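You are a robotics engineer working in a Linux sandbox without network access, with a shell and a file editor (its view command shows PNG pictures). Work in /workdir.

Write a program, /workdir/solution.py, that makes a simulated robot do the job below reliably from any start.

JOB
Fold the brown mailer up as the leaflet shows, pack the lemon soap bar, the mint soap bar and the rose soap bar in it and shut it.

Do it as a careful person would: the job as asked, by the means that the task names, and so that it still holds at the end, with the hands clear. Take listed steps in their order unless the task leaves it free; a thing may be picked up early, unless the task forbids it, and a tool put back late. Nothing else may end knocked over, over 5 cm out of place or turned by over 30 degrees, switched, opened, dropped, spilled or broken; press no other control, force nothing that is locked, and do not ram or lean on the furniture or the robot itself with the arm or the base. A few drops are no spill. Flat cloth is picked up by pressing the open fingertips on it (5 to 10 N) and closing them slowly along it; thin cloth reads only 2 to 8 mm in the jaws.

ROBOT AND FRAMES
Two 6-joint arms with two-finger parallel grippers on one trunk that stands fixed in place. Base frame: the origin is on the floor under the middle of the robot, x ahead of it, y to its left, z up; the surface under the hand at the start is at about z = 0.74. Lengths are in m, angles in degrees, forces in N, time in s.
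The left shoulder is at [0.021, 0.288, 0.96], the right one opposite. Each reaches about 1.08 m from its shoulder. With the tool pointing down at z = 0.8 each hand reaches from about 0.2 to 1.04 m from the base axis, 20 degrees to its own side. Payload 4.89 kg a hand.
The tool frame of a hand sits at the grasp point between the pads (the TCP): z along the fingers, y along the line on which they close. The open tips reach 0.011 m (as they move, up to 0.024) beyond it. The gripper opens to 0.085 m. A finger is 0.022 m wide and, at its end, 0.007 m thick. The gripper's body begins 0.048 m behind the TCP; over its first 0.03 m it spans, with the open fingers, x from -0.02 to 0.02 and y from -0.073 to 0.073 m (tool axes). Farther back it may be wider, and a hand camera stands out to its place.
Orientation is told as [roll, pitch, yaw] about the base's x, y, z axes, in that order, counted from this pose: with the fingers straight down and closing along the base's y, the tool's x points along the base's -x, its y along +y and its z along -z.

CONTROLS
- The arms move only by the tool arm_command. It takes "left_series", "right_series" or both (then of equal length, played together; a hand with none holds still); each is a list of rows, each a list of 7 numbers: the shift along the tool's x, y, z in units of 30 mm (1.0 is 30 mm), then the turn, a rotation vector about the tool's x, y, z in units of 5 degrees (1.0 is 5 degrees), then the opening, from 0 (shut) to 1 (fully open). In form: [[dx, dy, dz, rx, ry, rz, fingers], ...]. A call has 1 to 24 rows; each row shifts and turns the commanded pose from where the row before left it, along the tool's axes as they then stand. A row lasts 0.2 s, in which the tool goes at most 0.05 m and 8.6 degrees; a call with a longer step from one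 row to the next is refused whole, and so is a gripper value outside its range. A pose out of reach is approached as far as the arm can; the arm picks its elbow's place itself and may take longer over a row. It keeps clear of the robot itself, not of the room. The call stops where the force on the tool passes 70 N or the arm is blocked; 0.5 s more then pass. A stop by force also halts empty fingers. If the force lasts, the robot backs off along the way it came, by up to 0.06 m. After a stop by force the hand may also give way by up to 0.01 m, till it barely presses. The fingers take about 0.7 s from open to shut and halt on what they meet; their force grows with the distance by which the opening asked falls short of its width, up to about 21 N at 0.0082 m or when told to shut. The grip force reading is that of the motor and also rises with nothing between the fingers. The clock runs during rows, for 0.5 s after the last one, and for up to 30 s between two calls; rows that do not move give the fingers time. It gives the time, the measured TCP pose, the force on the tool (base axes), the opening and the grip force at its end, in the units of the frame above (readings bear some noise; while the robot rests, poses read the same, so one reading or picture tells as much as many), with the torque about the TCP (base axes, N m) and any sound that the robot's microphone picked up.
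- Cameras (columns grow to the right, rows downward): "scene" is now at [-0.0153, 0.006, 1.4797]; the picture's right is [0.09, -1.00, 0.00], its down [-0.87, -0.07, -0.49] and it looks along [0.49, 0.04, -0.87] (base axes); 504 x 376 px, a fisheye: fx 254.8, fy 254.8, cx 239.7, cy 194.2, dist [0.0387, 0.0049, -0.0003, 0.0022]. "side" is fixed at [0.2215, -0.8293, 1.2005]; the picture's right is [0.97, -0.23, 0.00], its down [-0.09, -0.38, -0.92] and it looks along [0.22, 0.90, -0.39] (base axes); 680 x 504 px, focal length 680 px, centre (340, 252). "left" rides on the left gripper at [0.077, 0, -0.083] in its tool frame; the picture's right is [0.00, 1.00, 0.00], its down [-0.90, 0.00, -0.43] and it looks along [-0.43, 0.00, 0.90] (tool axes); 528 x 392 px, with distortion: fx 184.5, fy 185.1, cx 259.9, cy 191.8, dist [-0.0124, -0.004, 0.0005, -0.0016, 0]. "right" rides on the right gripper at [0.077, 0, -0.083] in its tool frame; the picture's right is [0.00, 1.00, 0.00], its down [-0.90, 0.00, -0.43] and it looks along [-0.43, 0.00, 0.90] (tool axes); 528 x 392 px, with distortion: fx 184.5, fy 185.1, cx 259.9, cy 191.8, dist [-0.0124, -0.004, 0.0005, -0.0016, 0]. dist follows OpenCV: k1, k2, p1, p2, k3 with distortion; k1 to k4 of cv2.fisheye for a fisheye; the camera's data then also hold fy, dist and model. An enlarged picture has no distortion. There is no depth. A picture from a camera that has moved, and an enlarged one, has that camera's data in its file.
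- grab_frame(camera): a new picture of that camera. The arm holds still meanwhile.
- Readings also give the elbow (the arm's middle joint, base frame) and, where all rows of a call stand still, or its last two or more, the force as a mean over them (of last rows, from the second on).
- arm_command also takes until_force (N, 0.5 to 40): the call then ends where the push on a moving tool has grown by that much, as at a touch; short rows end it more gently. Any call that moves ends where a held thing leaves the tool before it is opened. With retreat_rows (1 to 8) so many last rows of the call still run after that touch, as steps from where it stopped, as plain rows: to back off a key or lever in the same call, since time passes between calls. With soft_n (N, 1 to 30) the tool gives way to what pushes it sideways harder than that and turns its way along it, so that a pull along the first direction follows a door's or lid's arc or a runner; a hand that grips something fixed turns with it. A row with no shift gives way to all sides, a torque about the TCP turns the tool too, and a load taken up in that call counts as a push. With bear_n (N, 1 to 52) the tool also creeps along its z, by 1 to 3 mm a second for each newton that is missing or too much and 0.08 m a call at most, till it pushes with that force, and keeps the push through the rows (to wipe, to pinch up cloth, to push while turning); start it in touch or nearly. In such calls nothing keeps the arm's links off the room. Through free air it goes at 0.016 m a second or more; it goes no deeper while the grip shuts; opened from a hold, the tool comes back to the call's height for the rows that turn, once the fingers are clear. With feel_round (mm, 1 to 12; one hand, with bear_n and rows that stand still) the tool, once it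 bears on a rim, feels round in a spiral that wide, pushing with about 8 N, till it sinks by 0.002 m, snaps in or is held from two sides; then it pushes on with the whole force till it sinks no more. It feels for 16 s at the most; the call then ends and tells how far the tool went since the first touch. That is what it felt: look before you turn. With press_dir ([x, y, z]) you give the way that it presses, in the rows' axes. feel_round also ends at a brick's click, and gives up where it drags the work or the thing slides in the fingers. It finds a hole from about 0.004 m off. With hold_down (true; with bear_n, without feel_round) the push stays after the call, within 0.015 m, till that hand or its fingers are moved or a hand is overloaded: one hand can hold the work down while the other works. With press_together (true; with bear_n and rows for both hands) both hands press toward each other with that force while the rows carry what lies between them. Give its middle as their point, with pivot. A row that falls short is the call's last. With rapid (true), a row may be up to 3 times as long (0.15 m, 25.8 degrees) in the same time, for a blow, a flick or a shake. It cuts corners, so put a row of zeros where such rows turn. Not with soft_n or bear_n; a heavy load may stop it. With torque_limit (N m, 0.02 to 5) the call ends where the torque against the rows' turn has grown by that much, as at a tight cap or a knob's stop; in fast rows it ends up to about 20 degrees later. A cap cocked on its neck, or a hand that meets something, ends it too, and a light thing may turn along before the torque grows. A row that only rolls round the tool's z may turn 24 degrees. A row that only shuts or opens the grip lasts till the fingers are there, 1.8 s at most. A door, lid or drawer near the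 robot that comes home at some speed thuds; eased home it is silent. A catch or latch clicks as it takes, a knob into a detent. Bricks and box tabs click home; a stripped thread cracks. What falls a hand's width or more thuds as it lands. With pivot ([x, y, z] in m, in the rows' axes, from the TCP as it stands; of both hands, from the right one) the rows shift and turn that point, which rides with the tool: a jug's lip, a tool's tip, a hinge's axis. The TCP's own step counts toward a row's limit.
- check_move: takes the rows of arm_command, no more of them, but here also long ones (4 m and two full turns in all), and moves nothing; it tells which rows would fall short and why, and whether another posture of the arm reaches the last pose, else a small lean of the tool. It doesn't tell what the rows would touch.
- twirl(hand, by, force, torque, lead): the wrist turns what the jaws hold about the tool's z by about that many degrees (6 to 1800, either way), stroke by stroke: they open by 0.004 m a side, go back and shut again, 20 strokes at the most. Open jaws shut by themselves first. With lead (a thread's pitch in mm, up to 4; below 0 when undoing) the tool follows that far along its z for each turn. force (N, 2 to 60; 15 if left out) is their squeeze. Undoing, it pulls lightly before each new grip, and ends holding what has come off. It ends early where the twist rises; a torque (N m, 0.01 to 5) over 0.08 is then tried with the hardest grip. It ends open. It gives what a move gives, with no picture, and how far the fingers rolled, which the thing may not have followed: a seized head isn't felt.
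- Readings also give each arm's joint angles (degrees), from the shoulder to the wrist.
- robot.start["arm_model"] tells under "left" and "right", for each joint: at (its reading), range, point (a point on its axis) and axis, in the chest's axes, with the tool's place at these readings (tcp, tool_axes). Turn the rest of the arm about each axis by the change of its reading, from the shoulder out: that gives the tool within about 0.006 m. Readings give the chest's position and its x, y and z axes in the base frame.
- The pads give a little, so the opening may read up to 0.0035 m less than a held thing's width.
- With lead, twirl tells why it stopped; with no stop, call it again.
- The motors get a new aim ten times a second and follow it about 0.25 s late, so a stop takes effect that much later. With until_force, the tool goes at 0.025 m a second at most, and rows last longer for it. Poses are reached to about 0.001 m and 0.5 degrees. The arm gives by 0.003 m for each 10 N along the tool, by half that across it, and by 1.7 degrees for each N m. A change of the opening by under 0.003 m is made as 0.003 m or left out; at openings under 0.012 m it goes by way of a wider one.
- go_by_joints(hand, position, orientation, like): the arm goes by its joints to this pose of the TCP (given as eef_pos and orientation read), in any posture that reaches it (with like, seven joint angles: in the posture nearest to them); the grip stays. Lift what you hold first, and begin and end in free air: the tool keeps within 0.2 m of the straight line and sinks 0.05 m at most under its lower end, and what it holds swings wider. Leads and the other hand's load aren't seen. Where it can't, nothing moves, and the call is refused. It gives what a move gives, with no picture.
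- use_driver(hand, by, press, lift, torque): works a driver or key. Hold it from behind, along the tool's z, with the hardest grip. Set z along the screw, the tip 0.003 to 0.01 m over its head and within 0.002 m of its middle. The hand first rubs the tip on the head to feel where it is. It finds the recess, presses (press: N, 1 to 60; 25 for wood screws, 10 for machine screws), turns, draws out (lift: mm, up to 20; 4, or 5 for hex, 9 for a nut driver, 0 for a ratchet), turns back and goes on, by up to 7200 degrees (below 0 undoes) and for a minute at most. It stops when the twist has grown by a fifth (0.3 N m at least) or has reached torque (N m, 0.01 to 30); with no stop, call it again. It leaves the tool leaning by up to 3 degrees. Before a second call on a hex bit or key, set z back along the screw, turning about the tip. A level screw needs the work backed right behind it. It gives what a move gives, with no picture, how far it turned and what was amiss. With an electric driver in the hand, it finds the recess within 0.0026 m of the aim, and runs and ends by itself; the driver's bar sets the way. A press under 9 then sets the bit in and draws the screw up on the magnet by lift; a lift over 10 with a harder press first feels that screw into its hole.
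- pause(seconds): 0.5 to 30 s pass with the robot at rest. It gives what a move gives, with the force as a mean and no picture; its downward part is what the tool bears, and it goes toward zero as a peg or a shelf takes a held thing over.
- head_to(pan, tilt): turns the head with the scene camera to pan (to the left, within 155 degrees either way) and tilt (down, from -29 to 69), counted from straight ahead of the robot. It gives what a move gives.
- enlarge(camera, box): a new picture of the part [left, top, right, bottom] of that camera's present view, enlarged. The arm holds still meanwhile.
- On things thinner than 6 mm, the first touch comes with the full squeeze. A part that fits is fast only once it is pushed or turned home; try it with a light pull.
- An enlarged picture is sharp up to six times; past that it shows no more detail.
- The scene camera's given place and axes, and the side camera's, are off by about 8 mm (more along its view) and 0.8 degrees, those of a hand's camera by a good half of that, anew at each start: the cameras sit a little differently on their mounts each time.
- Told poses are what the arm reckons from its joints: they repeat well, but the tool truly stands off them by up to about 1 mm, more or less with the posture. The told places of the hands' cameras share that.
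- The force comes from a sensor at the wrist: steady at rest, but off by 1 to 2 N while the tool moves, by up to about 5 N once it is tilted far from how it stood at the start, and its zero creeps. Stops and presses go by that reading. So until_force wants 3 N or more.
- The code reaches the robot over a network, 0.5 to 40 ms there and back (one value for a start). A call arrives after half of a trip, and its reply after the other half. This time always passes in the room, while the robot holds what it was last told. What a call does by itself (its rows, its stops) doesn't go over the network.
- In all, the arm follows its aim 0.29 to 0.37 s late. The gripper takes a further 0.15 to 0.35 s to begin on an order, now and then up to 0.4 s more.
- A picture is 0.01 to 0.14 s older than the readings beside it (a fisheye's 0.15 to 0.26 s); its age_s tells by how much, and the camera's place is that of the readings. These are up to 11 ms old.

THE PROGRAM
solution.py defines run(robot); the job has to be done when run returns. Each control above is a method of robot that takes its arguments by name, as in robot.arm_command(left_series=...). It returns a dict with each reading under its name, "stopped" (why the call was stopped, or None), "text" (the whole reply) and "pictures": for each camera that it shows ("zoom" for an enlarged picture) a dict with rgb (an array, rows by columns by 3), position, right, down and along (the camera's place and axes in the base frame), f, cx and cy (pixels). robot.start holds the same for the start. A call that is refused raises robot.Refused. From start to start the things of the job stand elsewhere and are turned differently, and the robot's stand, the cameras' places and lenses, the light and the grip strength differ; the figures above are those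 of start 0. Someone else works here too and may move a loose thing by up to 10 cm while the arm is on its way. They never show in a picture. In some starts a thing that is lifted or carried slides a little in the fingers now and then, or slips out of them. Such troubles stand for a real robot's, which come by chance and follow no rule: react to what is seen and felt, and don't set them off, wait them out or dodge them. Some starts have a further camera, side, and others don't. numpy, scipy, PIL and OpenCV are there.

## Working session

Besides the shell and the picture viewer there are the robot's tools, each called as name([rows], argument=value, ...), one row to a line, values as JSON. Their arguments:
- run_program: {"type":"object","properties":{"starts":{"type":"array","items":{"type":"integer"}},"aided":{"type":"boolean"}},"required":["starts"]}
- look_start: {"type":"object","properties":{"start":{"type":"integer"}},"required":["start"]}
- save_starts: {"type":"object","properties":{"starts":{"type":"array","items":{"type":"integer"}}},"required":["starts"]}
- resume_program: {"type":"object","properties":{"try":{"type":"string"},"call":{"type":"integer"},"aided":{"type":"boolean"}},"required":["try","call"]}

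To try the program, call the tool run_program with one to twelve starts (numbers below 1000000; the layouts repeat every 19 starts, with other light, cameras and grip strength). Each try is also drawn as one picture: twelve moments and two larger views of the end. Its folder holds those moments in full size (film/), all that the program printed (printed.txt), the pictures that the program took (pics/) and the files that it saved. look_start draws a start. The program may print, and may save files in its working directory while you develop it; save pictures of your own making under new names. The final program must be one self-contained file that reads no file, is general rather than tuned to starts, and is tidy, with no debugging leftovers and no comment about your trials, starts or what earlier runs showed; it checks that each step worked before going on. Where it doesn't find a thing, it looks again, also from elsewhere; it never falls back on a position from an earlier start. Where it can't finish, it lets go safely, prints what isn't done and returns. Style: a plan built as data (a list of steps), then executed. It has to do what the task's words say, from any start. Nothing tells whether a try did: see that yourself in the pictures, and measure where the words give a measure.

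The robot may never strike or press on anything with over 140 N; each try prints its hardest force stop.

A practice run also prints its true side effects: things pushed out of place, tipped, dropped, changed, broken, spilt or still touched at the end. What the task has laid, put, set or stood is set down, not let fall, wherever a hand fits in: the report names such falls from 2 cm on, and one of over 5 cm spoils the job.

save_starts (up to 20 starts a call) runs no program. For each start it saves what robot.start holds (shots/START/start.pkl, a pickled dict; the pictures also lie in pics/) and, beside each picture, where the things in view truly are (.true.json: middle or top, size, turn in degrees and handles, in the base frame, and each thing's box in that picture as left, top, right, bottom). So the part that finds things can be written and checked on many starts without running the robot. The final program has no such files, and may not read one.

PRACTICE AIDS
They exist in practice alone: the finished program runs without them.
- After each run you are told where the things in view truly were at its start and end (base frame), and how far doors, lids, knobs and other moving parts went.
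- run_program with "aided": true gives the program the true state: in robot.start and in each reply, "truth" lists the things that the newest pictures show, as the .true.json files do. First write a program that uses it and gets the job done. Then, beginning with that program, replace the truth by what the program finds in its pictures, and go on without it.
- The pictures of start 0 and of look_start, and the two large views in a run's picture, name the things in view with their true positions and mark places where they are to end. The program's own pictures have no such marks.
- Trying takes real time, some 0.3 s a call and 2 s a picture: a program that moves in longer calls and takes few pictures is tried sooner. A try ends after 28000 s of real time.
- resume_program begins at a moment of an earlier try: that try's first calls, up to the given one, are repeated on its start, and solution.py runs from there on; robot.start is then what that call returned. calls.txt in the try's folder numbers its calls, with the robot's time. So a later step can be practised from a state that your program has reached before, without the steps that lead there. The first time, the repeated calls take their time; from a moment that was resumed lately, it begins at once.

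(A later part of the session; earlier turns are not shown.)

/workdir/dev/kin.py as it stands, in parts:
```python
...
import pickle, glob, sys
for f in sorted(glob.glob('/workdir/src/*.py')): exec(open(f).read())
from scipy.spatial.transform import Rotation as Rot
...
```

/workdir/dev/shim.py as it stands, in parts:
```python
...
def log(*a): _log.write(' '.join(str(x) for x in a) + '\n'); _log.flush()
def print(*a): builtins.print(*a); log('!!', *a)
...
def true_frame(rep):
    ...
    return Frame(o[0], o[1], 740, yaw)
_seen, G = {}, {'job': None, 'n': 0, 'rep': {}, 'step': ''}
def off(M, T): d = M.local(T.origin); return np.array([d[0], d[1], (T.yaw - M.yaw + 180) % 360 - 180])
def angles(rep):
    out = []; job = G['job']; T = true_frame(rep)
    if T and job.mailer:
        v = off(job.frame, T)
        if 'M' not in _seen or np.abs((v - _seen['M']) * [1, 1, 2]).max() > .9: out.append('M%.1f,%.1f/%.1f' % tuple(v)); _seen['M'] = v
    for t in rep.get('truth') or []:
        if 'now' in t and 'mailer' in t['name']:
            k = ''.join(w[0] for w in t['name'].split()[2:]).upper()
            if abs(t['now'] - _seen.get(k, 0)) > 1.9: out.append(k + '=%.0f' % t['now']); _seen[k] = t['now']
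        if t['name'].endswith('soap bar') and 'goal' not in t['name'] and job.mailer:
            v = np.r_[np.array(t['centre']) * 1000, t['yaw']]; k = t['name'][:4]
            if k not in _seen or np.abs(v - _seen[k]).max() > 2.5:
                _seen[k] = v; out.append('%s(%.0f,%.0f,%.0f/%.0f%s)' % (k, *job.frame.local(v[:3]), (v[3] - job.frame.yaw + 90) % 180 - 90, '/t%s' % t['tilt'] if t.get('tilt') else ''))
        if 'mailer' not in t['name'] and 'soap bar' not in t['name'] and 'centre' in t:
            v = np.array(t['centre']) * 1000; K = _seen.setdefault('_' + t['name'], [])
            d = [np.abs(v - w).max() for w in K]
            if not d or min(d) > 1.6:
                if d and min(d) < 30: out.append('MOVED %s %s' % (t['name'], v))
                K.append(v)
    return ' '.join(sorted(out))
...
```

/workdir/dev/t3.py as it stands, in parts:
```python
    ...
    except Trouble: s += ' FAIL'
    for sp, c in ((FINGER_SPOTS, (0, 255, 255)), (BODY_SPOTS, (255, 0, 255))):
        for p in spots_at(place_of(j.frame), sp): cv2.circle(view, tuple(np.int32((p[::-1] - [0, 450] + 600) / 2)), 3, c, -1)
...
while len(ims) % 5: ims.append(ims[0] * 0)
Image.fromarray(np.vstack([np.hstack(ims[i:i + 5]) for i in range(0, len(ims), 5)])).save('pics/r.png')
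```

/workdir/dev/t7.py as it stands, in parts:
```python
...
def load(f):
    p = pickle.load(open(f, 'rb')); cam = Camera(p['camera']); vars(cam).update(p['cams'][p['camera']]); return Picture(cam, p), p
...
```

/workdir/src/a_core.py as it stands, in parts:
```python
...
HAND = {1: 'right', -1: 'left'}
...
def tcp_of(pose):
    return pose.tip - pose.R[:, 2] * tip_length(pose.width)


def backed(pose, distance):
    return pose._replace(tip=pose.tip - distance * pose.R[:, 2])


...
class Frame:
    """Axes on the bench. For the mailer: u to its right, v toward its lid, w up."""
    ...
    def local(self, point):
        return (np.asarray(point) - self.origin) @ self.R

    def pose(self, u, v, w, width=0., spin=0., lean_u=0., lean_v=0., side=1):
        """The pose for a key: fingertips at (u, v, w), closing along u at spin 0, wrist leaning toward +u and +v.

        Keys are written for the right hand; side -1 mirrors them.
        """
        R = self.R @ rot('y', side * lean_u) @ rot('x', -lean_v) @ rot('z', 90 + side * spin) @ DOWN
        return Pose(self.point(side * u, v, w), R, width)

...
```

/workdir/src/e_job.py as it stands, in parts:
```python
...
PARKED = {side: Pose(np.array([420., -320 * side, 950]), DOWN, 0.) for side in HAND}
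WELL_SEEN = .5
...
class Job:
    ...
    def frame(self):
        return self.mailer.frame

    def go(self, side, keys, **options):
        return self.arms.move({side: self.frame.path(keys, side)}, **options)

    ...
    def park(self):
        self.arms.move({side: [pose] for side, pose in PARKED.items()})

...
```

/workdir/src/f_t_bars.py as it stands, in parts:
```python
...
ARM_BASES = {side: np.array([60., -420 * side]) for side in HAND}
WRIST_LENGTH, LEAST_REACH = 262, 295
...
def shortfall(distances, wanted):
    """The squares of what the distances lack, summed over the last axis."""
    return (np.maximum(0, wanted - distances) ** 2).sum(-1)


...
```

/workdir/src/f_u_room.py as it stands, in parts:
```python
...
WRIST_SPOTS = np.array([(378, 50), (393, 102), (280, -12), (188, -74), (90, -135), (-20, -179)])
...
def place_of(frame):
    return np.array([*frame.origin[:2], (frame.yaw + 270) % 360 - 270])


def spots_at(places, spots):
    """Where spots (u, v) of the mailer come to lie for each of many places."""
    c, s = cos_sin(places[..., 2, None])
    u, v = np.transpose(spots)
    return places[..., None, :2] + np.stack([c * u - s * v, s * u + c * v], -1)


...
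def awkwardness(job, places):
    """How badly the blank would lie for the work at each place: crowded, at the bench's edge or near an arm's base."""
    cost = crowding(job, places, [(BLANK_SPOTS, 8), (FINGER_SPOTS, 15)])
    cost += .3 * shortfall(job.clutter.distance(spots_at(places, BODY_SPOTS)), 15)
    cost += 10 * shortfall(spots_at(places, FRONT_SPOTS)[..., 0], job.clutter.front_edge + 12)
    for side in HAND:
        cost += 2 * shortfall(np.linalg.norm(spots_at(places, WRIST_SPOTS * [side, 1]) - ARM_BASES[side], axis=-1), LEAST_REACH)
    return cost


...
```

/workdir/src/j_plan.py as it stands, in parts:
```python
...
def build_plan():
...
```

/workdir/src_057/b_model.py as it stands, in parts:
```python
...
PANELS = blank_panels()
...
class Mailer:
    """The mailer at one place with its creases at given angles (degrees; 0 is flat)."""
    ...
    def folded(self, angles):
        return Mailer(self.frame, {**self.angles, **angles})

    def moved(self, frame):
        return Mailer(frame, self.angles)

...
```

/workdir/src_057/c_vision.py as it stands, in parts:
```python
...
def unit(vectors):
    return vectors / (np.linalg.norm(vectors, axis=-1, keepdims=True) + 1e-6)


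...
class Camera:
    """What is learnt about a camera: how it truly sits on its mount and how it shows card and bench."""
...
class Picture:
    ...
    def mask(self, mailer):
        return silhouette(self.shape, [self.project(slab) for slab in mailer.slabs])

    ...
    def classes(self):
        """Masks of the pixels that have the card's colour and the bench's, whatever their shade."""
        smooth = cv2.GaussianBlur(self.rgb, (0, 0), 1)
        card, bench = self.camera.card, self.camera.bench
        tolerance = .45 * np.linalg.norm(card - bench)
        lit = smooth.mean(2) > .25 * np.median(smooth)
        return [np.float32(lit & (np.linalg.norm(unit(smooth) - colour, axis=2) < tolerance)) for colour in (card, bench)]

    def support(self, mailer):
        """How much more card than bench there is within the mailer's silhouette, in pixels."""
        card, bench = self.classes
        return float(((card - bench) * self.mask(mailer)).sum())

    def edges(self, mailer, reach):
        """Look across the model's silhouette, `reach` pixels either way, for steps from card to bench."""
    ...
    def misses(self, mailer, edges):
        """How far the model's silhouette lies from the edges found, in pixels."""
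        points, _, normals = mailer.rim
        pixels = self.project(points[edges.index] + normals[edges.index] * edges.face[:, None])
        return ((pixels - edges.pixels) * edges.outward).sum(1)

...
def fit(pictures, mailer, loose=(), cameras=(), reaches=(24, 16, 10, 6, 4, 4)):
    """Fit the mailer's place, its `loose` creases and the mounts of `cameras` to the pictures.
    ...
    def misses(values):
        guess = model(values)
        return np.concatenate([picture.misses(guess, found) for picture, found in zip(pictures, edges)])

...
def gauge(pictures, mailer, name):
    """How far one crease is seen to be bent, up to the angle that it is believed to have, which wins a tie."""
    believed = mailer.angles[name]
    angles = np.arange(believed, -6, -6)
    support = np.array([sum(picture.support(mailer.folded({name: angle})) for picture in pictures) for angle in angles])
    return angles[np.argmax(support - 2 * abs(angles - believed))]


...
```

```bash
cd /workdir; cat > dev/ov.py <<'E'
"""overlay of the believed mailer and the edges found: ov.py files.pkl"""
import pickle, glob, sys
for f in sorted(glob.glob('/workdir/src/[a-c]_*.py')): exec(open(f).read())
from PIL import Image
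ims = []
for f in sys.argv[1:]:
    p = pickle.load(open(f, 'rb')); cam = Camera(p['camera']); vars(cam).update(p['cams'][p['camera']]); pic = Picture(cam, p)
    M = Mailer(Frame(*p['mailer'][:4]), p['mailer'][4]); loose = [n for n, s in zip(PANELS, M.slabs) if s[:, 2].max() > 810]
    M, share = fit([pic], M, loose); E = pic.edges(M, 4); im = np.uint8(pic.rgb).copy(); print(f, share, len(E.index), E.in_view)
    c = np.zeros_like(im); c[..., 0] = pic.classes[0] * 200; c[..., 1] = pic.classes[1] * 120
    for a in (im, c):
        cv2.drawContours(a, cv2.findContours(pic.mask(M), cv2.RETR_LIST, cv2.CHAIN_APPROX_NONE)[0], -1, (255, 255, 0), 1)
        for q, m in zip(E.pixels, pic.misses(M, E)): cv2.circle(a, tuple(np.int32(q)), 2, (0, 255, 255) if abs(m) < 2 else (255, 0, 255), -1)
    ims.append(cv2.resize(np.hstack([im, c]), (1400, 700)))
Image.fromarray(np.vstack(ims)).save('pics/r.png')
E
python3 dev/ov.py runs/065_start41/v091.pkl; grep -h -o "row 5: the arm would.*" -r runs/065_start53/*.txt | head -3; ls runs/065_start53 | grep -v pkl
```

```text
runs/065_start41/v091.pkl 0.4332344213649852 160 336
row 5: the arm would meet the robot's body; short by 0.)
row 5: the arm would meet the robot's body; short by 0.)
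calls.txt
film
film.png
log.txt
pics
printed.txt
solution.py
```

View /workdir/pics/r.png

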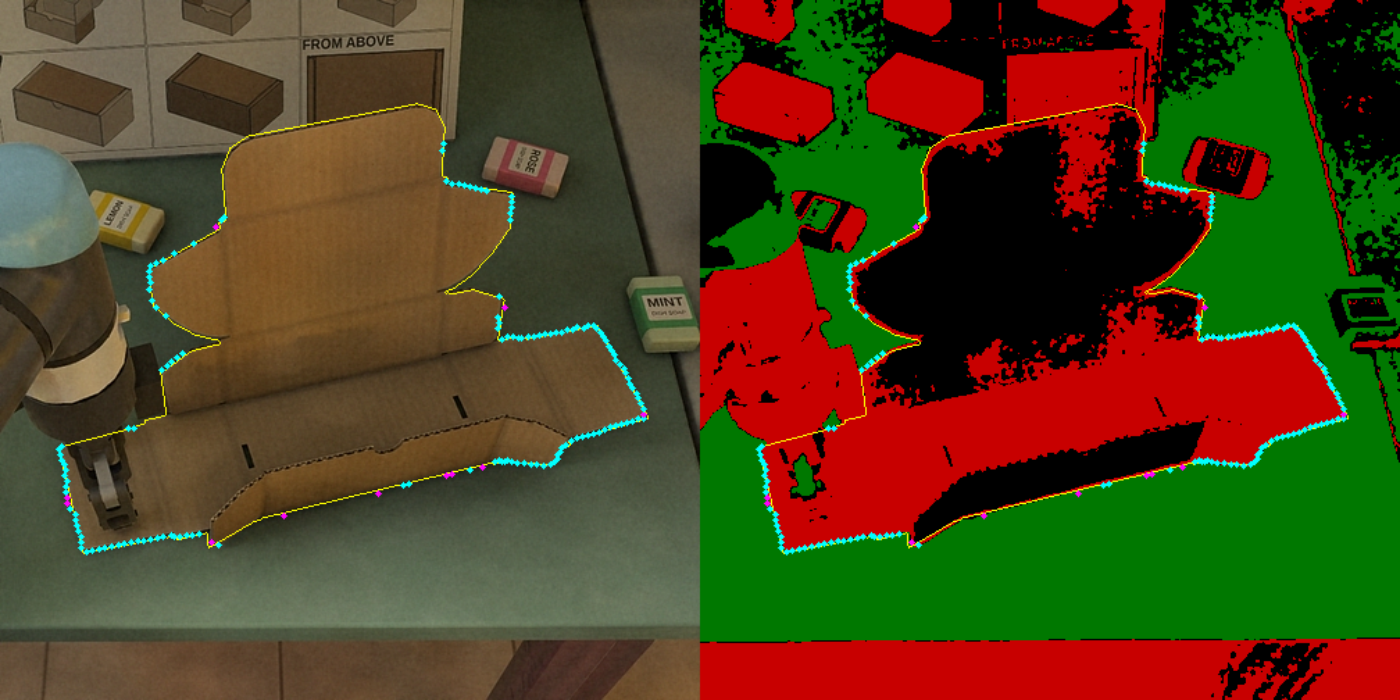

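```bash
cd /workdir; cat > dev/reg.py <<'E'
"""regression of locate/confirm on stored pictures"""
import pickle, glob, sys, re
for f in sorted(glob.glob('/workdir/src/*.py')): exec(open(f).read())
src = open('/workdir/dev/shim.py').read(); exec(src[src.index('PIV ='):src.index('_seen, G')]); exec(src[src.index('def off('):src.index('def angles(')])
if len(sys.argv) > 2 and sys.argv[1].endswith('.py'): exec(open(sys.argv.pop(1)).read())
PLAN = build_plan()
def load(f):
    p = pickle.load(open(f, 'rb')); cam = Camera(p['camera']); vars(cam).update(p['cams'][p['camera']]); return Picture(cam, p), p
def loc(pic, M):
    return fit([pic], M, [n for n, s in zip(PANELS, M.slabs) if s[:, 2].max() > M.frame.origin[2] + 70])
for d in sys.argv[1:]:
    fits = {int(m) for m in re.findall(r'  fit (\d+) ', open(d + '/log.txt').read())}
    V = [(int(f[-7:-4]), *load(f)) for f in sorted(glob.glob(d + '/v*.pkl'))]; shares, errs, ok, bad, prev = [], [], [], [], None
    for i, step in enumerate(PLAN):
        vs = [(n, pic, p) for n, pic, p in V if p['tag'] == step.name]; zs = [x for x in vs if x[0] in fits]
        if not zs or i < 1: continue
        done = bool(step.creases) and (i == 18 or any(p['tag'] == PLAN[i + 1].name for _, _, p in V))
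        for n, pic, p in ([zs[0]] if i > 1 else []) + ([zs[-1]] if done else []):
            M = Mailer(Frame(*p['mailer'][:4]), p['mailer'][4]); last = n == zs[-1][0] and done
            F, share = loc(pic, M.folded(step.creases) if last else M); shares.append((round(share, 2), i, n)); T = true_frame(p)
            if T: errs.append(np.abs(off(F.frame, T)))
            if last:
                name = next(iter(step.creases)); views = [x[1] for x in vs if x[0] > n and x[2]['camera'] != 'scene']
                a = gauge([pic] + views, F.folded({name: step.creases[name]}), name)
                if a != step.creases[name]: ok.append('%d:%d' % (i, a - step.creases[name]))
                if prev:
                    F2, sh = loc(prev[0], prev[1].folded(step.creases)); a = gauge([prev[0]], F2.folded({name: step.creases[name]}), name)
                    if abs(a - step.creases[name]) <= 20 and sh > WELL_SEEN: bad.append('%d(%.2f)' % (i, sh))
        prev = (zs[-1][1], F.moved(F.frame).folded(M.folded(step.creases or {}).angles)) if i > 1 and done else None
    print(d[5:], 'low', sorted(shares)[:3], 'mean %.2f' % np.mean([s[0] for s in shares]), 'err', np.round(np.max(errs, 0), 1), 'gauge off', ok, 'undone missed', bad)
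E
cat > dev/v1.py <<'E'
def classes(self):
    smooth = cv2.GaussianBlur(self.rgb, (0, 0), 1)
    bench, toward = self.camera.bench, self.camera.card - self.camera.bench
    colours = (unit(smooth) - bench) / np.linalg.norm(toward)
    along = colours @ unit(toward)
    across = np.linalg.norm(colours - along[..., None] * unit(toward), axis=2)
    lit = smooth.mean(2) > .25 * np.median(smooth)
    return [np.float32(lit & (along > .6) & (across < .45 * along)), np.float32(lit & (np.hypot(along, across) < .45))]
Picture.classes = cached_property(classes); Picture.classes.__set_name__(Picture, 'classes')
E
(python3 dev/reg.py runs/065_start* runs/063_start{1,6,18} > /tmp/a.txt &  python3 dev/reg.py dev/v1.py runs/065_start* runs/063_start{1,6,18} > /tmp/b.txt; wait); cat /tmp/a.txt; echo; cat /tmp/b.txt
```

```text
065_start38 low [(np.float64(0.72), 6, 116), (np.float64(0.73), 5, 103), (np.float64(0.8), 8, 144)] mean 0.88 err [1.  1.2 0.6] gauge off ['2:-6'] undone missed ['4(0.86)', '6(0.92)', '8(0.94)', '9(0.92)']
065_start40 low [(np.float64(0.75), 6, 116), (np.float64(0.76), 9, 159), (np.float64(0.77), 5, 103)] mean 0.88 err [1.3 1.1 0.5] gauge off [] undone missed ['4(0.73)', '6(0.91)', '8(0.91)', '9(0.89)']
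065_start41 low [(np.float64(0.43), 4, 91), (np.float64(0.6), 3, 87), (np.float64(0.63), 3, 66)] mean 0.66 err [1.2 0.7 0.2] gauge off [] undone missed []
065_start43 low [(np.float64(0.63), 18, 330), (np.float64(0.72), 10, 176), (np.float64(0.73), 5, 109)] mean 0.82 err [2.5 1.4 0.6] gauge off ['5:-6'] undone missed ['4(0.76)', '6(0.88)', '8(0.88)', '9(0.86)']
065_start46 low [(np.float64(0.68), 18, 340), (np.float64(0.77), 9, 159), (np.float64(0.8), 6, 116)] mean 0.88 err [1.4 1.1 0.6] gauge off [] undone missed ['3(0.77)', '4(0.89)', '6(0.91)', '8(0.90)', '9(0.88)']
065_start47 low [(np.float64(0.66), 7, 136), (np.float64(0.67), 8, 149), (np.float64(0.67), 10, 175)] mean 0.80 err [1.9 0.7 0.4] gauge off [] undone missed ['4(0.78)', '6(0.81)', '8(0.84)', '9(0.80)']
065_start49 low [(np.float64(0.72), 17, 309), (np.float64(0.73), 18, 326), (np.float64(0.74), 16, 287)] mean 0.82 err [1.3 0.9 0.5] gauge off ['5:-6'] undone missed ['4(0.76)', '6(0.82)', '8(0.87)', '9(0.82)']
065_start50 low [(np.float64(0.57), 9, 150), (np.float64(0.61), 10, 161), (np.float64(0.62), 7, 122)] mean 0.82 err [1.  0.9 0.4] gauge off ['2:-6'] undone missed ['4(0.68)', '6(0.90)', '8(0.88)', '9(0.86)']
065_start52 low [(np.float64(0.7), 9, 159), (np.float64(0.71), 7, 131), (np.float64(0.71), 18, 334)] mean 0.85 err [2.8 0.9 0.6] gauge off ['2:-6'] undone missed ['6(0.85)', '8(0.87)', '9(0.88)']
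065_start53 low [(np.float64(0.81), 5, 103), (np.float64(0.88), 3, 66), (np.float64(0.89), 2, 47)] mean 0.90 err [0.7 1.3 0.5] gauge off [] undone missed ['4(0.75)']
065_start54 low [(np.float64(0.72), 6, 116), (np.float64(0.76), 5, 103), (np.float64(0.78), 18, 323)] mean 0.87 err [1.7 1.9 0.7] gauge off [] undone missed ['6(0.90)', '8(0.89)', '9(0.88)']
065_start55 low [(np.float64(0.74), 6, 116), (np.float64(0.75), 7, 131), (np.float64(0.78), 8, 144)] mean 0.86 err [0.8 0.8 0.4] gauge off ['2:-6'] undone missed ['3(0.72)', '4(0.81)', '6(0.82)', '8(0.86)', '9(0.85)']
063_start1 low [(np.float64(0.76), 18, 339), (np.float64(0.79), 16, 301), (np.float64(0.8), 8, 158)] mean 0.88 err [1.4 0.6 0.5] gauge off [] undone missed ['4(0.79)', '6(0.93)', '8(0.95)', '9(0.81)']
063_start6 low [(np.float64(0.67), 5, 103), (np.float64(0.7), 6, 116), (np.float64(0.73), 10, 170)] mean 0.86 err [1.2 1.1 0.7] gauge off [] undone missed ['4(0.71)', '6(0.90)', '8(0.88)', '9(0.79)']
063_start18 low [(np.float64(0.74), 18, 386), (np.float64(0.78), 7, 188), (np.float64(0.79), 8, 201)] mean 0.88 err [0.8 2.  0.7] gauge off [] undone missed ['4(0.91)', '6(0.92)', '8(0.95)', '9(0.92)']

065_start38 low [(np.float64(0.77), 5, 103), (np.float64(0.77), 6, 116), (np.float64(0.8), 8, 144)] mean 0.90 err [1.  1.2 0.6] gauge off ['2:-6'] undone missed ['4(0.89)', '6(0.94)', '8(0.96)', '9(0.94)']
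065_start40 low [(np.float64(0.77), 9, 159), (np.float64(0.77), 18, 341), (np.float64(0.8), 6, 116)] mean 0.90 err [1.3 1.1 0.5] gauge off [] undone missed ['4(0.80)', '6(0.92)', '8(0.92)', '9(0.90)']
065_start41 low [(np.float64(0.81), 4, 91), (np.float64(0.83), 3, 66), (np.float64(0.88), 3, 87)] mean 0.88 err [1.4 1.  0.2] gauge off ['2:-6'] undone missed []
065_start43 low [(np.float64(0.63), 18, 330), (np.float64(0.75), 5, 109), (np.float64(0.76), 14, 267)] mean 0.84 err [2.5 1.3 0.5] gauge off ['5:-6'] undone missed ['4(0.78)', '6(0.91)', '8(0.92)', '9(0.89)']
065_start46 low [(np.float64(0.69), 18, 340), (np.float64(0.78), 15, 289), (np.float64(0.82), 7, 131)] mean 0.89 err [1.3 1.1 0.6] gauge off [] undone missed ['3(0.70)', '4(0.90)', '6(0.94)', '8(0.93)', '9(0.91)']
065_start47 low [(np.float64(0.64), 7, 136), (np.float64(0.69), 8, 149), (np.float64(0.71), 6, 121)] mean 0.82 err [1.9 0.7 0.4] gauge off [] undone missed ['4(0.77)', '6(0.81)', '8(0.88)', '9(0.86)']
065_start49 low [(np.float64(0.73), 18, 326), (np.float64(0.75), 15, 283), (np.float64(0.75), 16, 296)] mean 0.83 err [1.3 0.9 0.5] gauge off ['5:-6'] undone missed ['4(0.85)', '6(0.84)', '8(0.88)', '9(0.84)']
065_start50 low [(np.float64(0.7), 5, 94), (np.float64(0.71), 6, 107), (np.float64(0.73), 9, 150)] mean 0.87 err [1.2 0.9 0.5] gauge off ['2:-6'] undone missed ['4(0.87)', '6(0.95)', '8(0.94)', '9(0.93)']
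065_start52 low [(np.float64(0.71), 18, 334), (np.float64(0.83), 7, 131), (np.float64(0.83), 8, 144)] mean 0.90 err [2.7 0.7 0.6] gauge off ['2:-6'] undone missed ['6(0.90)', '8(0.90)', '9(0.89)']
065_start53 low [(np.float64(0.82), 5, 103), (np.float64(0.89), 3, 66), (np.float64(0.9), 2, 47)] mean 0.91 err [0.7 1.3 0.5] gauge off [] undone missed ['4(0.82)']
065_start54 low [(np.float64(0.77), 18, 323), (np.float64(0.78), 6, 116), (np.float64(0.81), 5, 103)] mean 0.88 err [1.7 1.9 0.7] gauge off [] undone missed ['6(0.90)', '8(0.90)', '9(0.90)']
065_start55 low [(np.float64(0.77), 7, 131), (np.float64(0.79), 6, 116), (np.float64(0.79), 8, 144)] mean 0.88 err [0.8 0.8 0.4] gauge off ['2:-6'] undone missed ['3(0.72)', '4(0.81)', '6(0.85)', '8(0.88)', '9(0.88)']
063_start1 low [(np.float64(0.75), 18, 339), (np.float64(0.79), 16, 301), (np.float64(0.81), 5, 117)] mean 0.89 err [1.4 0.5 0.5] gauge off [] undone missed ['4(0.79)', '6(0.94)', '8(0.95)', '9(0.85)']
063_start6 low [(np.float64(0.74), 5, 103), (np.float64(0.76), 10, 170), (np.float64(0.77), 7, 131)] mean 0.88 err [1.  1.1 0.7] gauge off [] undone missed ['4(0.81)', '6(0.93)', '8(0.91)', '9(0.82)']
063_start18 low [(np.float64(0.79), 18, 386), (np.float64(0.81), 18, 373), (np.float64(0.82), 7, 188)] mean 0.90 err [0.9 2.  0.7] gauge off [] undone missed ['4(0.91)', '6(0.95)', '8(0.97)', '9(0.94)']
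```

```bash
cd /workdir; python3 - <<'E'
s=open('src/c_vision.py').read()
old=s[s.index("        smooth = cv2.GaussianBlur(self.rgb, (0, 0), 1)\n"):s.index("    def support(")]
new='''        smooth = cv2.GaussianBlur(self.rgb, (0, 0), 1)
        toward_card = self.camera.card - self.camera.bench
        colours = (unit(smooth) - self.camera.bench) / np.linalg.norm(toward_card)
        along = colours @ unit(toward_card)
        across = np.linalg.norm(colours - along[..., None] * unit(toward_card), axis=2)
        lit = smooth.mean(2) > .25 * np.median(smooth)
        return np.float32(lit & (along > .6) & (across < .45 * along)), np.float32(lit & (np.hypot(along, across) < .45))

'''
open('src/c_vision.py','w').write(s.replace(old,new))
E
cat > dev/x3.py <<'E'
class MA:
    clicks = 0
    def __init__(s): s.aim = dict(PARKED); s.out = []
    def move(s, ways, **k):
        for side, way in ways.items():
            for b in way: s.out.append((side, b)); s.aim[side] = b
        return False
    wait = lambda s, t: None
    force = lambda s, side: np.array([0, 0, 20.])
    measured = lambda s, side: s.aim[side]._replace(width=3)
class MJ(Job):
    def __init__(s, place): s.arms = MA(); s.mailer = Mailer(Frame(*place[:2], 740, place[2]))
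    look = lambda s: 0
    def feel_level(s, side, key): s.go(side, [key]); return 0
def ok(job, side, pose):
    a = job.arms.aim[side]
    row = [*map(float, a.R.T @ (tcp_of(pose) - tcp_of(a)) / 30), *map(float, Rotation.from_matrix(a.R.T @ pose.R).as_rotvec(degrees=True) / 5), pose.width / 85]
    r = job.robot.check_move(**{HAND[side] + '_series': [row]}); return r['text']
def before(job):
    job.park(); first = True
    for place in [(333, 53, -93.5), (345, 60, -80), (330, 40, -105), (335, -50, -90), (380, 130, -90), (315, 0, -90)]:
        j = MJ(place); log('PLACE', place)
        for i, step in enumerate(build_plan()):
            if i < 2 or step.action is pack_bar: continue
            j.arms.out = []; step.action(j, *step.arguments)
            for v in step.views: j.go(v[0], [v[1]])
            P = [(np.linalg.norm(backed(p, WRIST_LENGTH).tip[:2] - ARM_BASES[s]), s, p) for s, p in j.arms.out]
            P = sorted({round(x[0]): x for x in P if x[0] < 320}.values(), key=lambda x: x[0])[:6]; s = ''
            for d, side, p in P:
                t = ok(job, side, p)
                if first: log(t[:300]); first = False
                s += ' %s%.0f%s' % (HAND[side][0], d, 'B' if 'body' in t else 'J' if 'its end' in t else 'S' if 'short' in t and 'would fall short' in t else '')
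            if s: log('  step', i, s, j.frame.local(backed(P[0][2], WRIST_LENGTH).tip))
E
dev/build last=0 extra=dev/x3.py
```

```text
(no output)
```

run_program(starts=[53], aided=true)

```text
start 53: the program ran to its end; ended at 5 s after 194 calls; force stops 0; side effects: none; picture: runs/066_start53/film.png
truly, at the start (base frame, m): brown mailer middle [0.302, 0.054, 0.741], turned -85.0 degrees; lemon soap bar middle [0.514, 0.285, 0.748], turned -178.0 degrees; brown mailer inside top [0.306, 0.054, 0.743], turned -85.0 degrees; mint soap bar middle [0.478, -0.156, 0.748], turned 76.0 degrees; rose soap bar middle [0.574, -0.08, 0.748], turned -113.0 degrees; filter housing middle [0.565, -0.353, 0.789], turned -90.0 degrees; filter housing middle [0.475, -0.353, 0.789], turned -90.0 degrees; silt cartridge middle [0.56, -0.435, 0.783], turned -90.0 degrees; red ringed valve middle [0.45, 0.38, 0.774], turned -90.0 degrees; blue button middle [0.52, 0.38, 0.747], turned -90.0 degrees; mineral cartridge middle [0.48, -0.435, 0.783], turned -90.0 degrees; brown mailer left lid wing middle [0.457, 0.172, 0.741], turned to 0.0 degrees (shut 90.0, open 0.0); filter housing middle [0.385, -0.353, 0.789], turned -90.0 degrees; blue ringed valve middle [0.45, 0.438, 0.774], turned -90.0 degrees; red button middle [0.52, 0.438, 0.747], turned -90.0 degrees; brown mailer left back ear middle [0.374, 0.172, 0.741], turned to 0.0 degrees (shut 90.0, open 0.0)
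truly, at the end (base frame, m): brown mailer middle [0.302, 0.054, 0.741], turned -85.0 degrees; lemon soap bar middle [0.514, 0.285, 0.748], turned -178.0 degrees; brown mailer inside top [0.306, 0.054, 0.743], turned -85.0 degrees; mint soap bar middle [0.478, -0.156, 0.748], turned 76.0 degrees; rose soap bar middle [0.574, -0.08, 0.748], turned -113.0 degrees; filter housing middle [0.385, -0.353, 0.789], turned -90.0 degrees; filter housing middle [0.475, -0.353, 0.789], turned -90.0 degrees; red ringed valve middle [0.45, 0.38, 0.774], turned -90.0 degrees; carbon cartridge middle [0.4, -0.435, 0.783], turned -90.0 degrees; mineral cartridge middle [0.48, -0.435, 0.783], turned -90.0 degrees; filter housing middle [0.565, -0.353, 0.789], turned -90.0 degrees; blue ringed valve middle [0.45, 0.438, 0.774], turned -90.0 degrees; spout ring middle [0.367, 0.405, 0.746], turned -90.0 degrees; blue button middle [0.52, 0.38, 0.747], turned -90.0 degrees; silt cartridge middle [0.56, -0.435, 0.783], turned -90.0 degrees; red button middle [0.52, 0.438, 0.747], turned -90.0 degrees
truly, parts that move: brown mailer left lid wing turns from 90 (shut) to 0 (open) degrees: 0 at the start, 0 to 0 on the way, 0 at the end; brown mailer left back ear turns from 90 (shut) to 0 (open) degrees: 0 at the start, 0 to 0 on the way, 0 at the end
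```

```bash
cd /workdir; cat $(ls -d runs/* | tail -1)/log.txt | cut -c1-300
```

```text
PLACE (333, 53, -93.5)
left hand would fall short: row 1 (row 1: the arm would meet the robot's body; short by 0.017 m and 7.0 degrees; no clear posture reaches the last pose from here; it does with the tool turned by [1.0, 15.0, -3.0] degrees about the base axes)
  step 5  l275B l289 l290 l295 l303 l304 [-188.1  -73.   268.8]
  step 6  l282 l287 l288 l303 l307 l320 [-212.6  -48.5  388.5]
  step 9  l279 l301 [-150. -100.  392.]
  step 10  r312 [279.5 -12.  263.5]
  step 11  l291 l295 l297 l299 l302 l306 [-279.5  -12.   263.5]
  step 15  l288 r314 [-216.5  -40.   429.5]
  step 16  l294 l313 [-245.5  -20.   438. ]
  step 17  l296 [-160.   -67.8  513.1]
  step 18  l304 [-200.  -30.  462.]
PLACE (345, 60, -80)
  step 5  l260 l261B l285 l286 l288 l289 [-230.  -25.  412.]
  step 6  l256 l269 l272 l274 l280 l289 [-212.6  -48.5  388.5]
  step 7  l314 [-146.4  -38.3  428.8]
  step 8  l314 [-146.4  -38.3  428.8]
  step 9  l278 l280 [-190.  -40.  382.]
  step 10  l314 [-146.4  -38.3  428.8]
  step 11  l241B l248B l251B l255B l261B l269 [-279.5  -12.   263.5]
  step 15  l259 l298 l306 l309 [-216.5  -40.   429.5]
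  step 16  l254 l270 l271 l274 l275 l276 [-245.5  -20.   438. ]
  step 17  l287 l306 [-160.   -67.8  513.1]
  step 18  l278 l299 l320 [-200.  -30.  462.]
PLACE (330, 40, -105)
  step 5  l306 l310 [-188.1  -73.   268.8]
  step 6  l319 [-182.1  -61.5  273.5]
  step 7  r307 r315 [230. -25. 412.]
  step 8  r316 [222.8 -20.  411. ]
  step 10  r268B r280 r285 r291 r300 r312 [279.5 -12.  263.5]
  step 11  l307 l308 l309 l311 l314 [ -89.5 -133.   228. ]
  step 15  r236B r264B r265 r266B r267B r268B [376.9  50.  256. ]
  step 16  r315 [216.5 -40.  429.5]
  step 17  r315 [216.5 -40.  429.5]
  step 18  r315 [216.5 -40.  429.5]
PLACE (335, -50, -90)
  step 7  r272B r283 r287 r289 r300 r304 [188.1 -73.  268.8]
  step 8  r276 r284 r286 r294 r301 r313 [212.6 -48.5 388.5]
  step 9  r281 r296 [ 150. -100.  392.]
  step 10  r278 r283 r285 r288 r292 r298 [279.5 -12.  263.5]
  step 15  r284 r302 r319 r320 [245.5 -20.  438. ]
  step 16  r281 r317 [216.5 -40.  429.5]
  step 17  r281 r317 [216.5 -40.  429.5]
  step 18  r281 r317 [216.5 -40.  429.5]
PLACE (380, 130, -90)
  step 5  l267B l273B l284 l293 l294 l296 [-188.1  -73.   268.8]
  step 6  l280 l282 l306 l307 [-182.1  -61.5  273.5]
  step 7  l316 [-146.4  -38.3  428.8]
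  step 8  l316 [-146.4  -38.3  428.8]
  step 9  l261 l297 l312 l316 l318 [-150. -100.  392.]
  step 10  l316 [-146.4  -38.3  428.8]
  step 11  l274 l276 l277 l279 l282 l299 [ -89.5 -133.   228. ]
  step 15  l289 l318 [-216.5  -40.   429.5]
  step 16  l303 [-245.5  -20.   438. ]
  step 17  l284 [-160.   -67.8  513.1]
  step 18  l304 [-200.  -30.  462.]
PLACE (315, 0, -90)
  step 5  l295 l298 l318 [-188.1  -73.   268.8]
  step 6  l293 l307 l308 l317 [-212.6  -48.5  388.5]
  step 7  r295 r298 r318 [188.1 -73.  268.8]
  step 8  r293 r307 r308 r317 [212.6 -48.5 388.5]
  step 9  l311 l315 [-150. -100.  392.]
  step 10  r281 r287 r291 r295 r300 r308 [279.5 -12.  263.5]
  step 11  l281 l287 l291 l295 l300 l308 [-279.5  -12.   263.5]
  step 15  r293 l296 r308 r309 r311 r314 [245.5 -20.  438. ]
  step 16  l293 r296 l308 l309 l311 l314 [-245.5  -20.   438. ]
  step 17  r296 [216.5 -40.  429.5]
  step 18  r296 l315 [216.5 -40.  429.5]
ALL 
END 1.9
```

```bash
cd /workdir; python3 - <<'E'
def sub(f, a, b):
    s = open(f).read(); assert s.count(a) >= 1, (f, a); open(f, 'w').write(s.replace(a, b, 1))
sub('src/f_u_room.py', "        cost += 2 * shortfall(np.linalg.norm(spots_at(places, WRIST_SPOTS * [side, 1]) - ARM_BASES[side], axis=-1), LEAST_REACH)\n",
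"""        reaches = np.linalg.norm(spots_at(places, WRIST_SPOTS * [side, 1]) - ARM_BASES[side], axis=-1)
        cost += shortfall(reaches, LEAST_REACH + 10) + 25 * shortfall(reaches, LEAST_REACH - 3)
""")
sub('dev/t3.py', "    for sp, c in ((FINGER", "    s += ' R%s' % np.min([np.linalg.norm(spots_at(place_of(j.frame), WRIST_SPOTS * [q, 1]) - ARM_BASES[q], axis=-1) for q in HAND], 0)[:4]\n    for sp, c in ((FINGER")
E
python3 dev/t3.py $(seq 0 18) | cut -c1-330
```

```text
 0 e190 [353. -44. -95.] 13133 -> [370. -50. -85.] (c0 r456 dy214) 117 R[339. 384. 334. 308.] 1s | l:w86 t263 m:w36 t8 r:w36 t0 0s
 1 e194 [ 311.  -13. -103.] 324293 [mint [ 24. -24.] (42.0, -10) t17] -> [360.  20. -90.] (c0 r412 dy150) 53 R[351. 402. 312. 310.] 2s | l:w260 t1121 r:w86 t9 m:w36 t2 1s
 2 e194 [354.  -3. -71.] 192450 -> [340. -10. -90.] (c0 r414 dy150) 100 R[332. 382. 298. 303.] 1s |
      pack at [-232.  194.] yaw -20 w86: t2888 own 0 gap 20 pose 26 ball 4
     l:w86 t75(68.0, 0) m:w86 t102 r:w36 t9 1s
 3 e274 [ 451. -130.  -89.] 1534 -> [ 450. -110.  -90.] (c0 r514 dy297) 0 R[445. 499. 379. 339.] 1s | l:w36 t0 m:w36 t0 r:w36 t141 0s
 4 e246 [363.  50. -74.] 131733 -> [390.  70. -85.] (c0 r454 dy170) 290 R[348. 401. 302. 294.] 2s | l:w36 t414 m:w36 t0 r:w36 t319 0s
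 5 e198 [362.  20. -64.] 522616 -> [340.  -0. -90.] (c0 r424 dy150) 230 R[333. 383. 302. 310.] 2s | l:w36 t29 m:w36 t0 r:w36 t29 0s
 6 e198 [309. -52. -78.] 123243 -> [340. -30. -85.] (c0 r415 dy190) 184 R[305. 351. 298. 297.] 1s | l:w36 t29 m:w36 t648 r:w36 t13 0s
 7 e242 [367. -56. -86.] 2996 -> [390. -50. -85.] (c0 r461 dy214) 0 R[358. 403. 351. 325.] 1s | l:w36 t0 m:w36 t0 r:w36 t0 0s
 8 e334 [ 479.   46. -100.] 133 R[413. 457. 408. 417.] 1s | l:w36 t0 m:w86 t178 r:w260 t0 1s
 9 e286 [ 486.    8. -115.] 19 R[319. 354. 347. 402.] 1s | l:w36 t0 m:w36 t190 r:w86 t335 0s
10 e290 [423. 160. -78.] 18351 -> [430. 150. -85.] (c0 r539 dy170) 573 R[402. 456. 334. 294.] 1s | l:w86 t493 m:w36 t0 r:w36 t0 0s
11 e242 [ 441.  -25. -116.] 21631 -> [ 420.  -30. -100.] (c0 r471 dy325) 0 R[344. 392. 321. 335.] 1s | l:w36 t111 m:w36 t0 r:w36 t0 0s
12 e238 [383. -44. -75.] 2038 -> [380. -40. -80.] (c0 r449 dy176) 0 R[314. 357. 320. 334.] 2s | l:w36 t0 m:w36 t0 r:w36 t0 0s
13 e198 [410.  16.  27.] 5546 -> [409. -30.  -4.] (c0 r421 dy154) 18336 -> [393.  20. -34.] (c0 r464 dy244) 1344312 -> [360.  22. -65.] (c0 r467 dy236) 532371 [rose [108.   0.] (42.0, -10) t18] -> [340.  10. -90.] (c0 r432 dy150) 351 R[332. 382. 298. 303.] 5s | l:w36 t6 m:w86 t0 r:w36 t0 0s
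14 e242 [379.  20. -67.] 235077 -> [380.  60. -90.] (c0 r478 dy230) 56 R[370. 423. 318. 300.] 1s | l:w36 t952 m:w36 t0 r:w36 t11 0s
15 e190 [302.  54. -85.] 224803 [rose [ 12. -48.] (42.0, -10) t0] -> [340.  30. -95.] (c0 r453 dy127) 256 R[305. 351. 298. 297.] 2s | l:w86 t6
      pack at [173. 154.] yaw -9 w36: t5174 own 5166 gap -14 pose 11 ball 12
     m:w36 t0(68.0, 0) r:w36 t5 1s
16 e242 [382.  53. -71.] 109071 -> [410.  50. -80.] (c0 r474 dy189) 0 R[334. 384. 305. 314.] 1s | l:w86 t62 m:w36 t0 r:w36 t0 0s
17 e334 [537.  42. -98.] 277 -> [ 520.   40. -100.] (c0 r503 dy384) 0 R[451. 495. 441. 457.] 1s | l:w36 t0 m:w36 t0 r:w36 t0 0s
18 e194 [ 337.  144. -113.] 174631 [mint [ 60. -48.] (42.0, -10) t0] [rose [ 96. -60.] (42.0, -10) t0] -> [340.  30. -95.] (c0 r422 dy145) 129 R[305. 351. 298. 297.] 3s | l:w36 t33 m:w86 t0 r:w36 t1 0s
```

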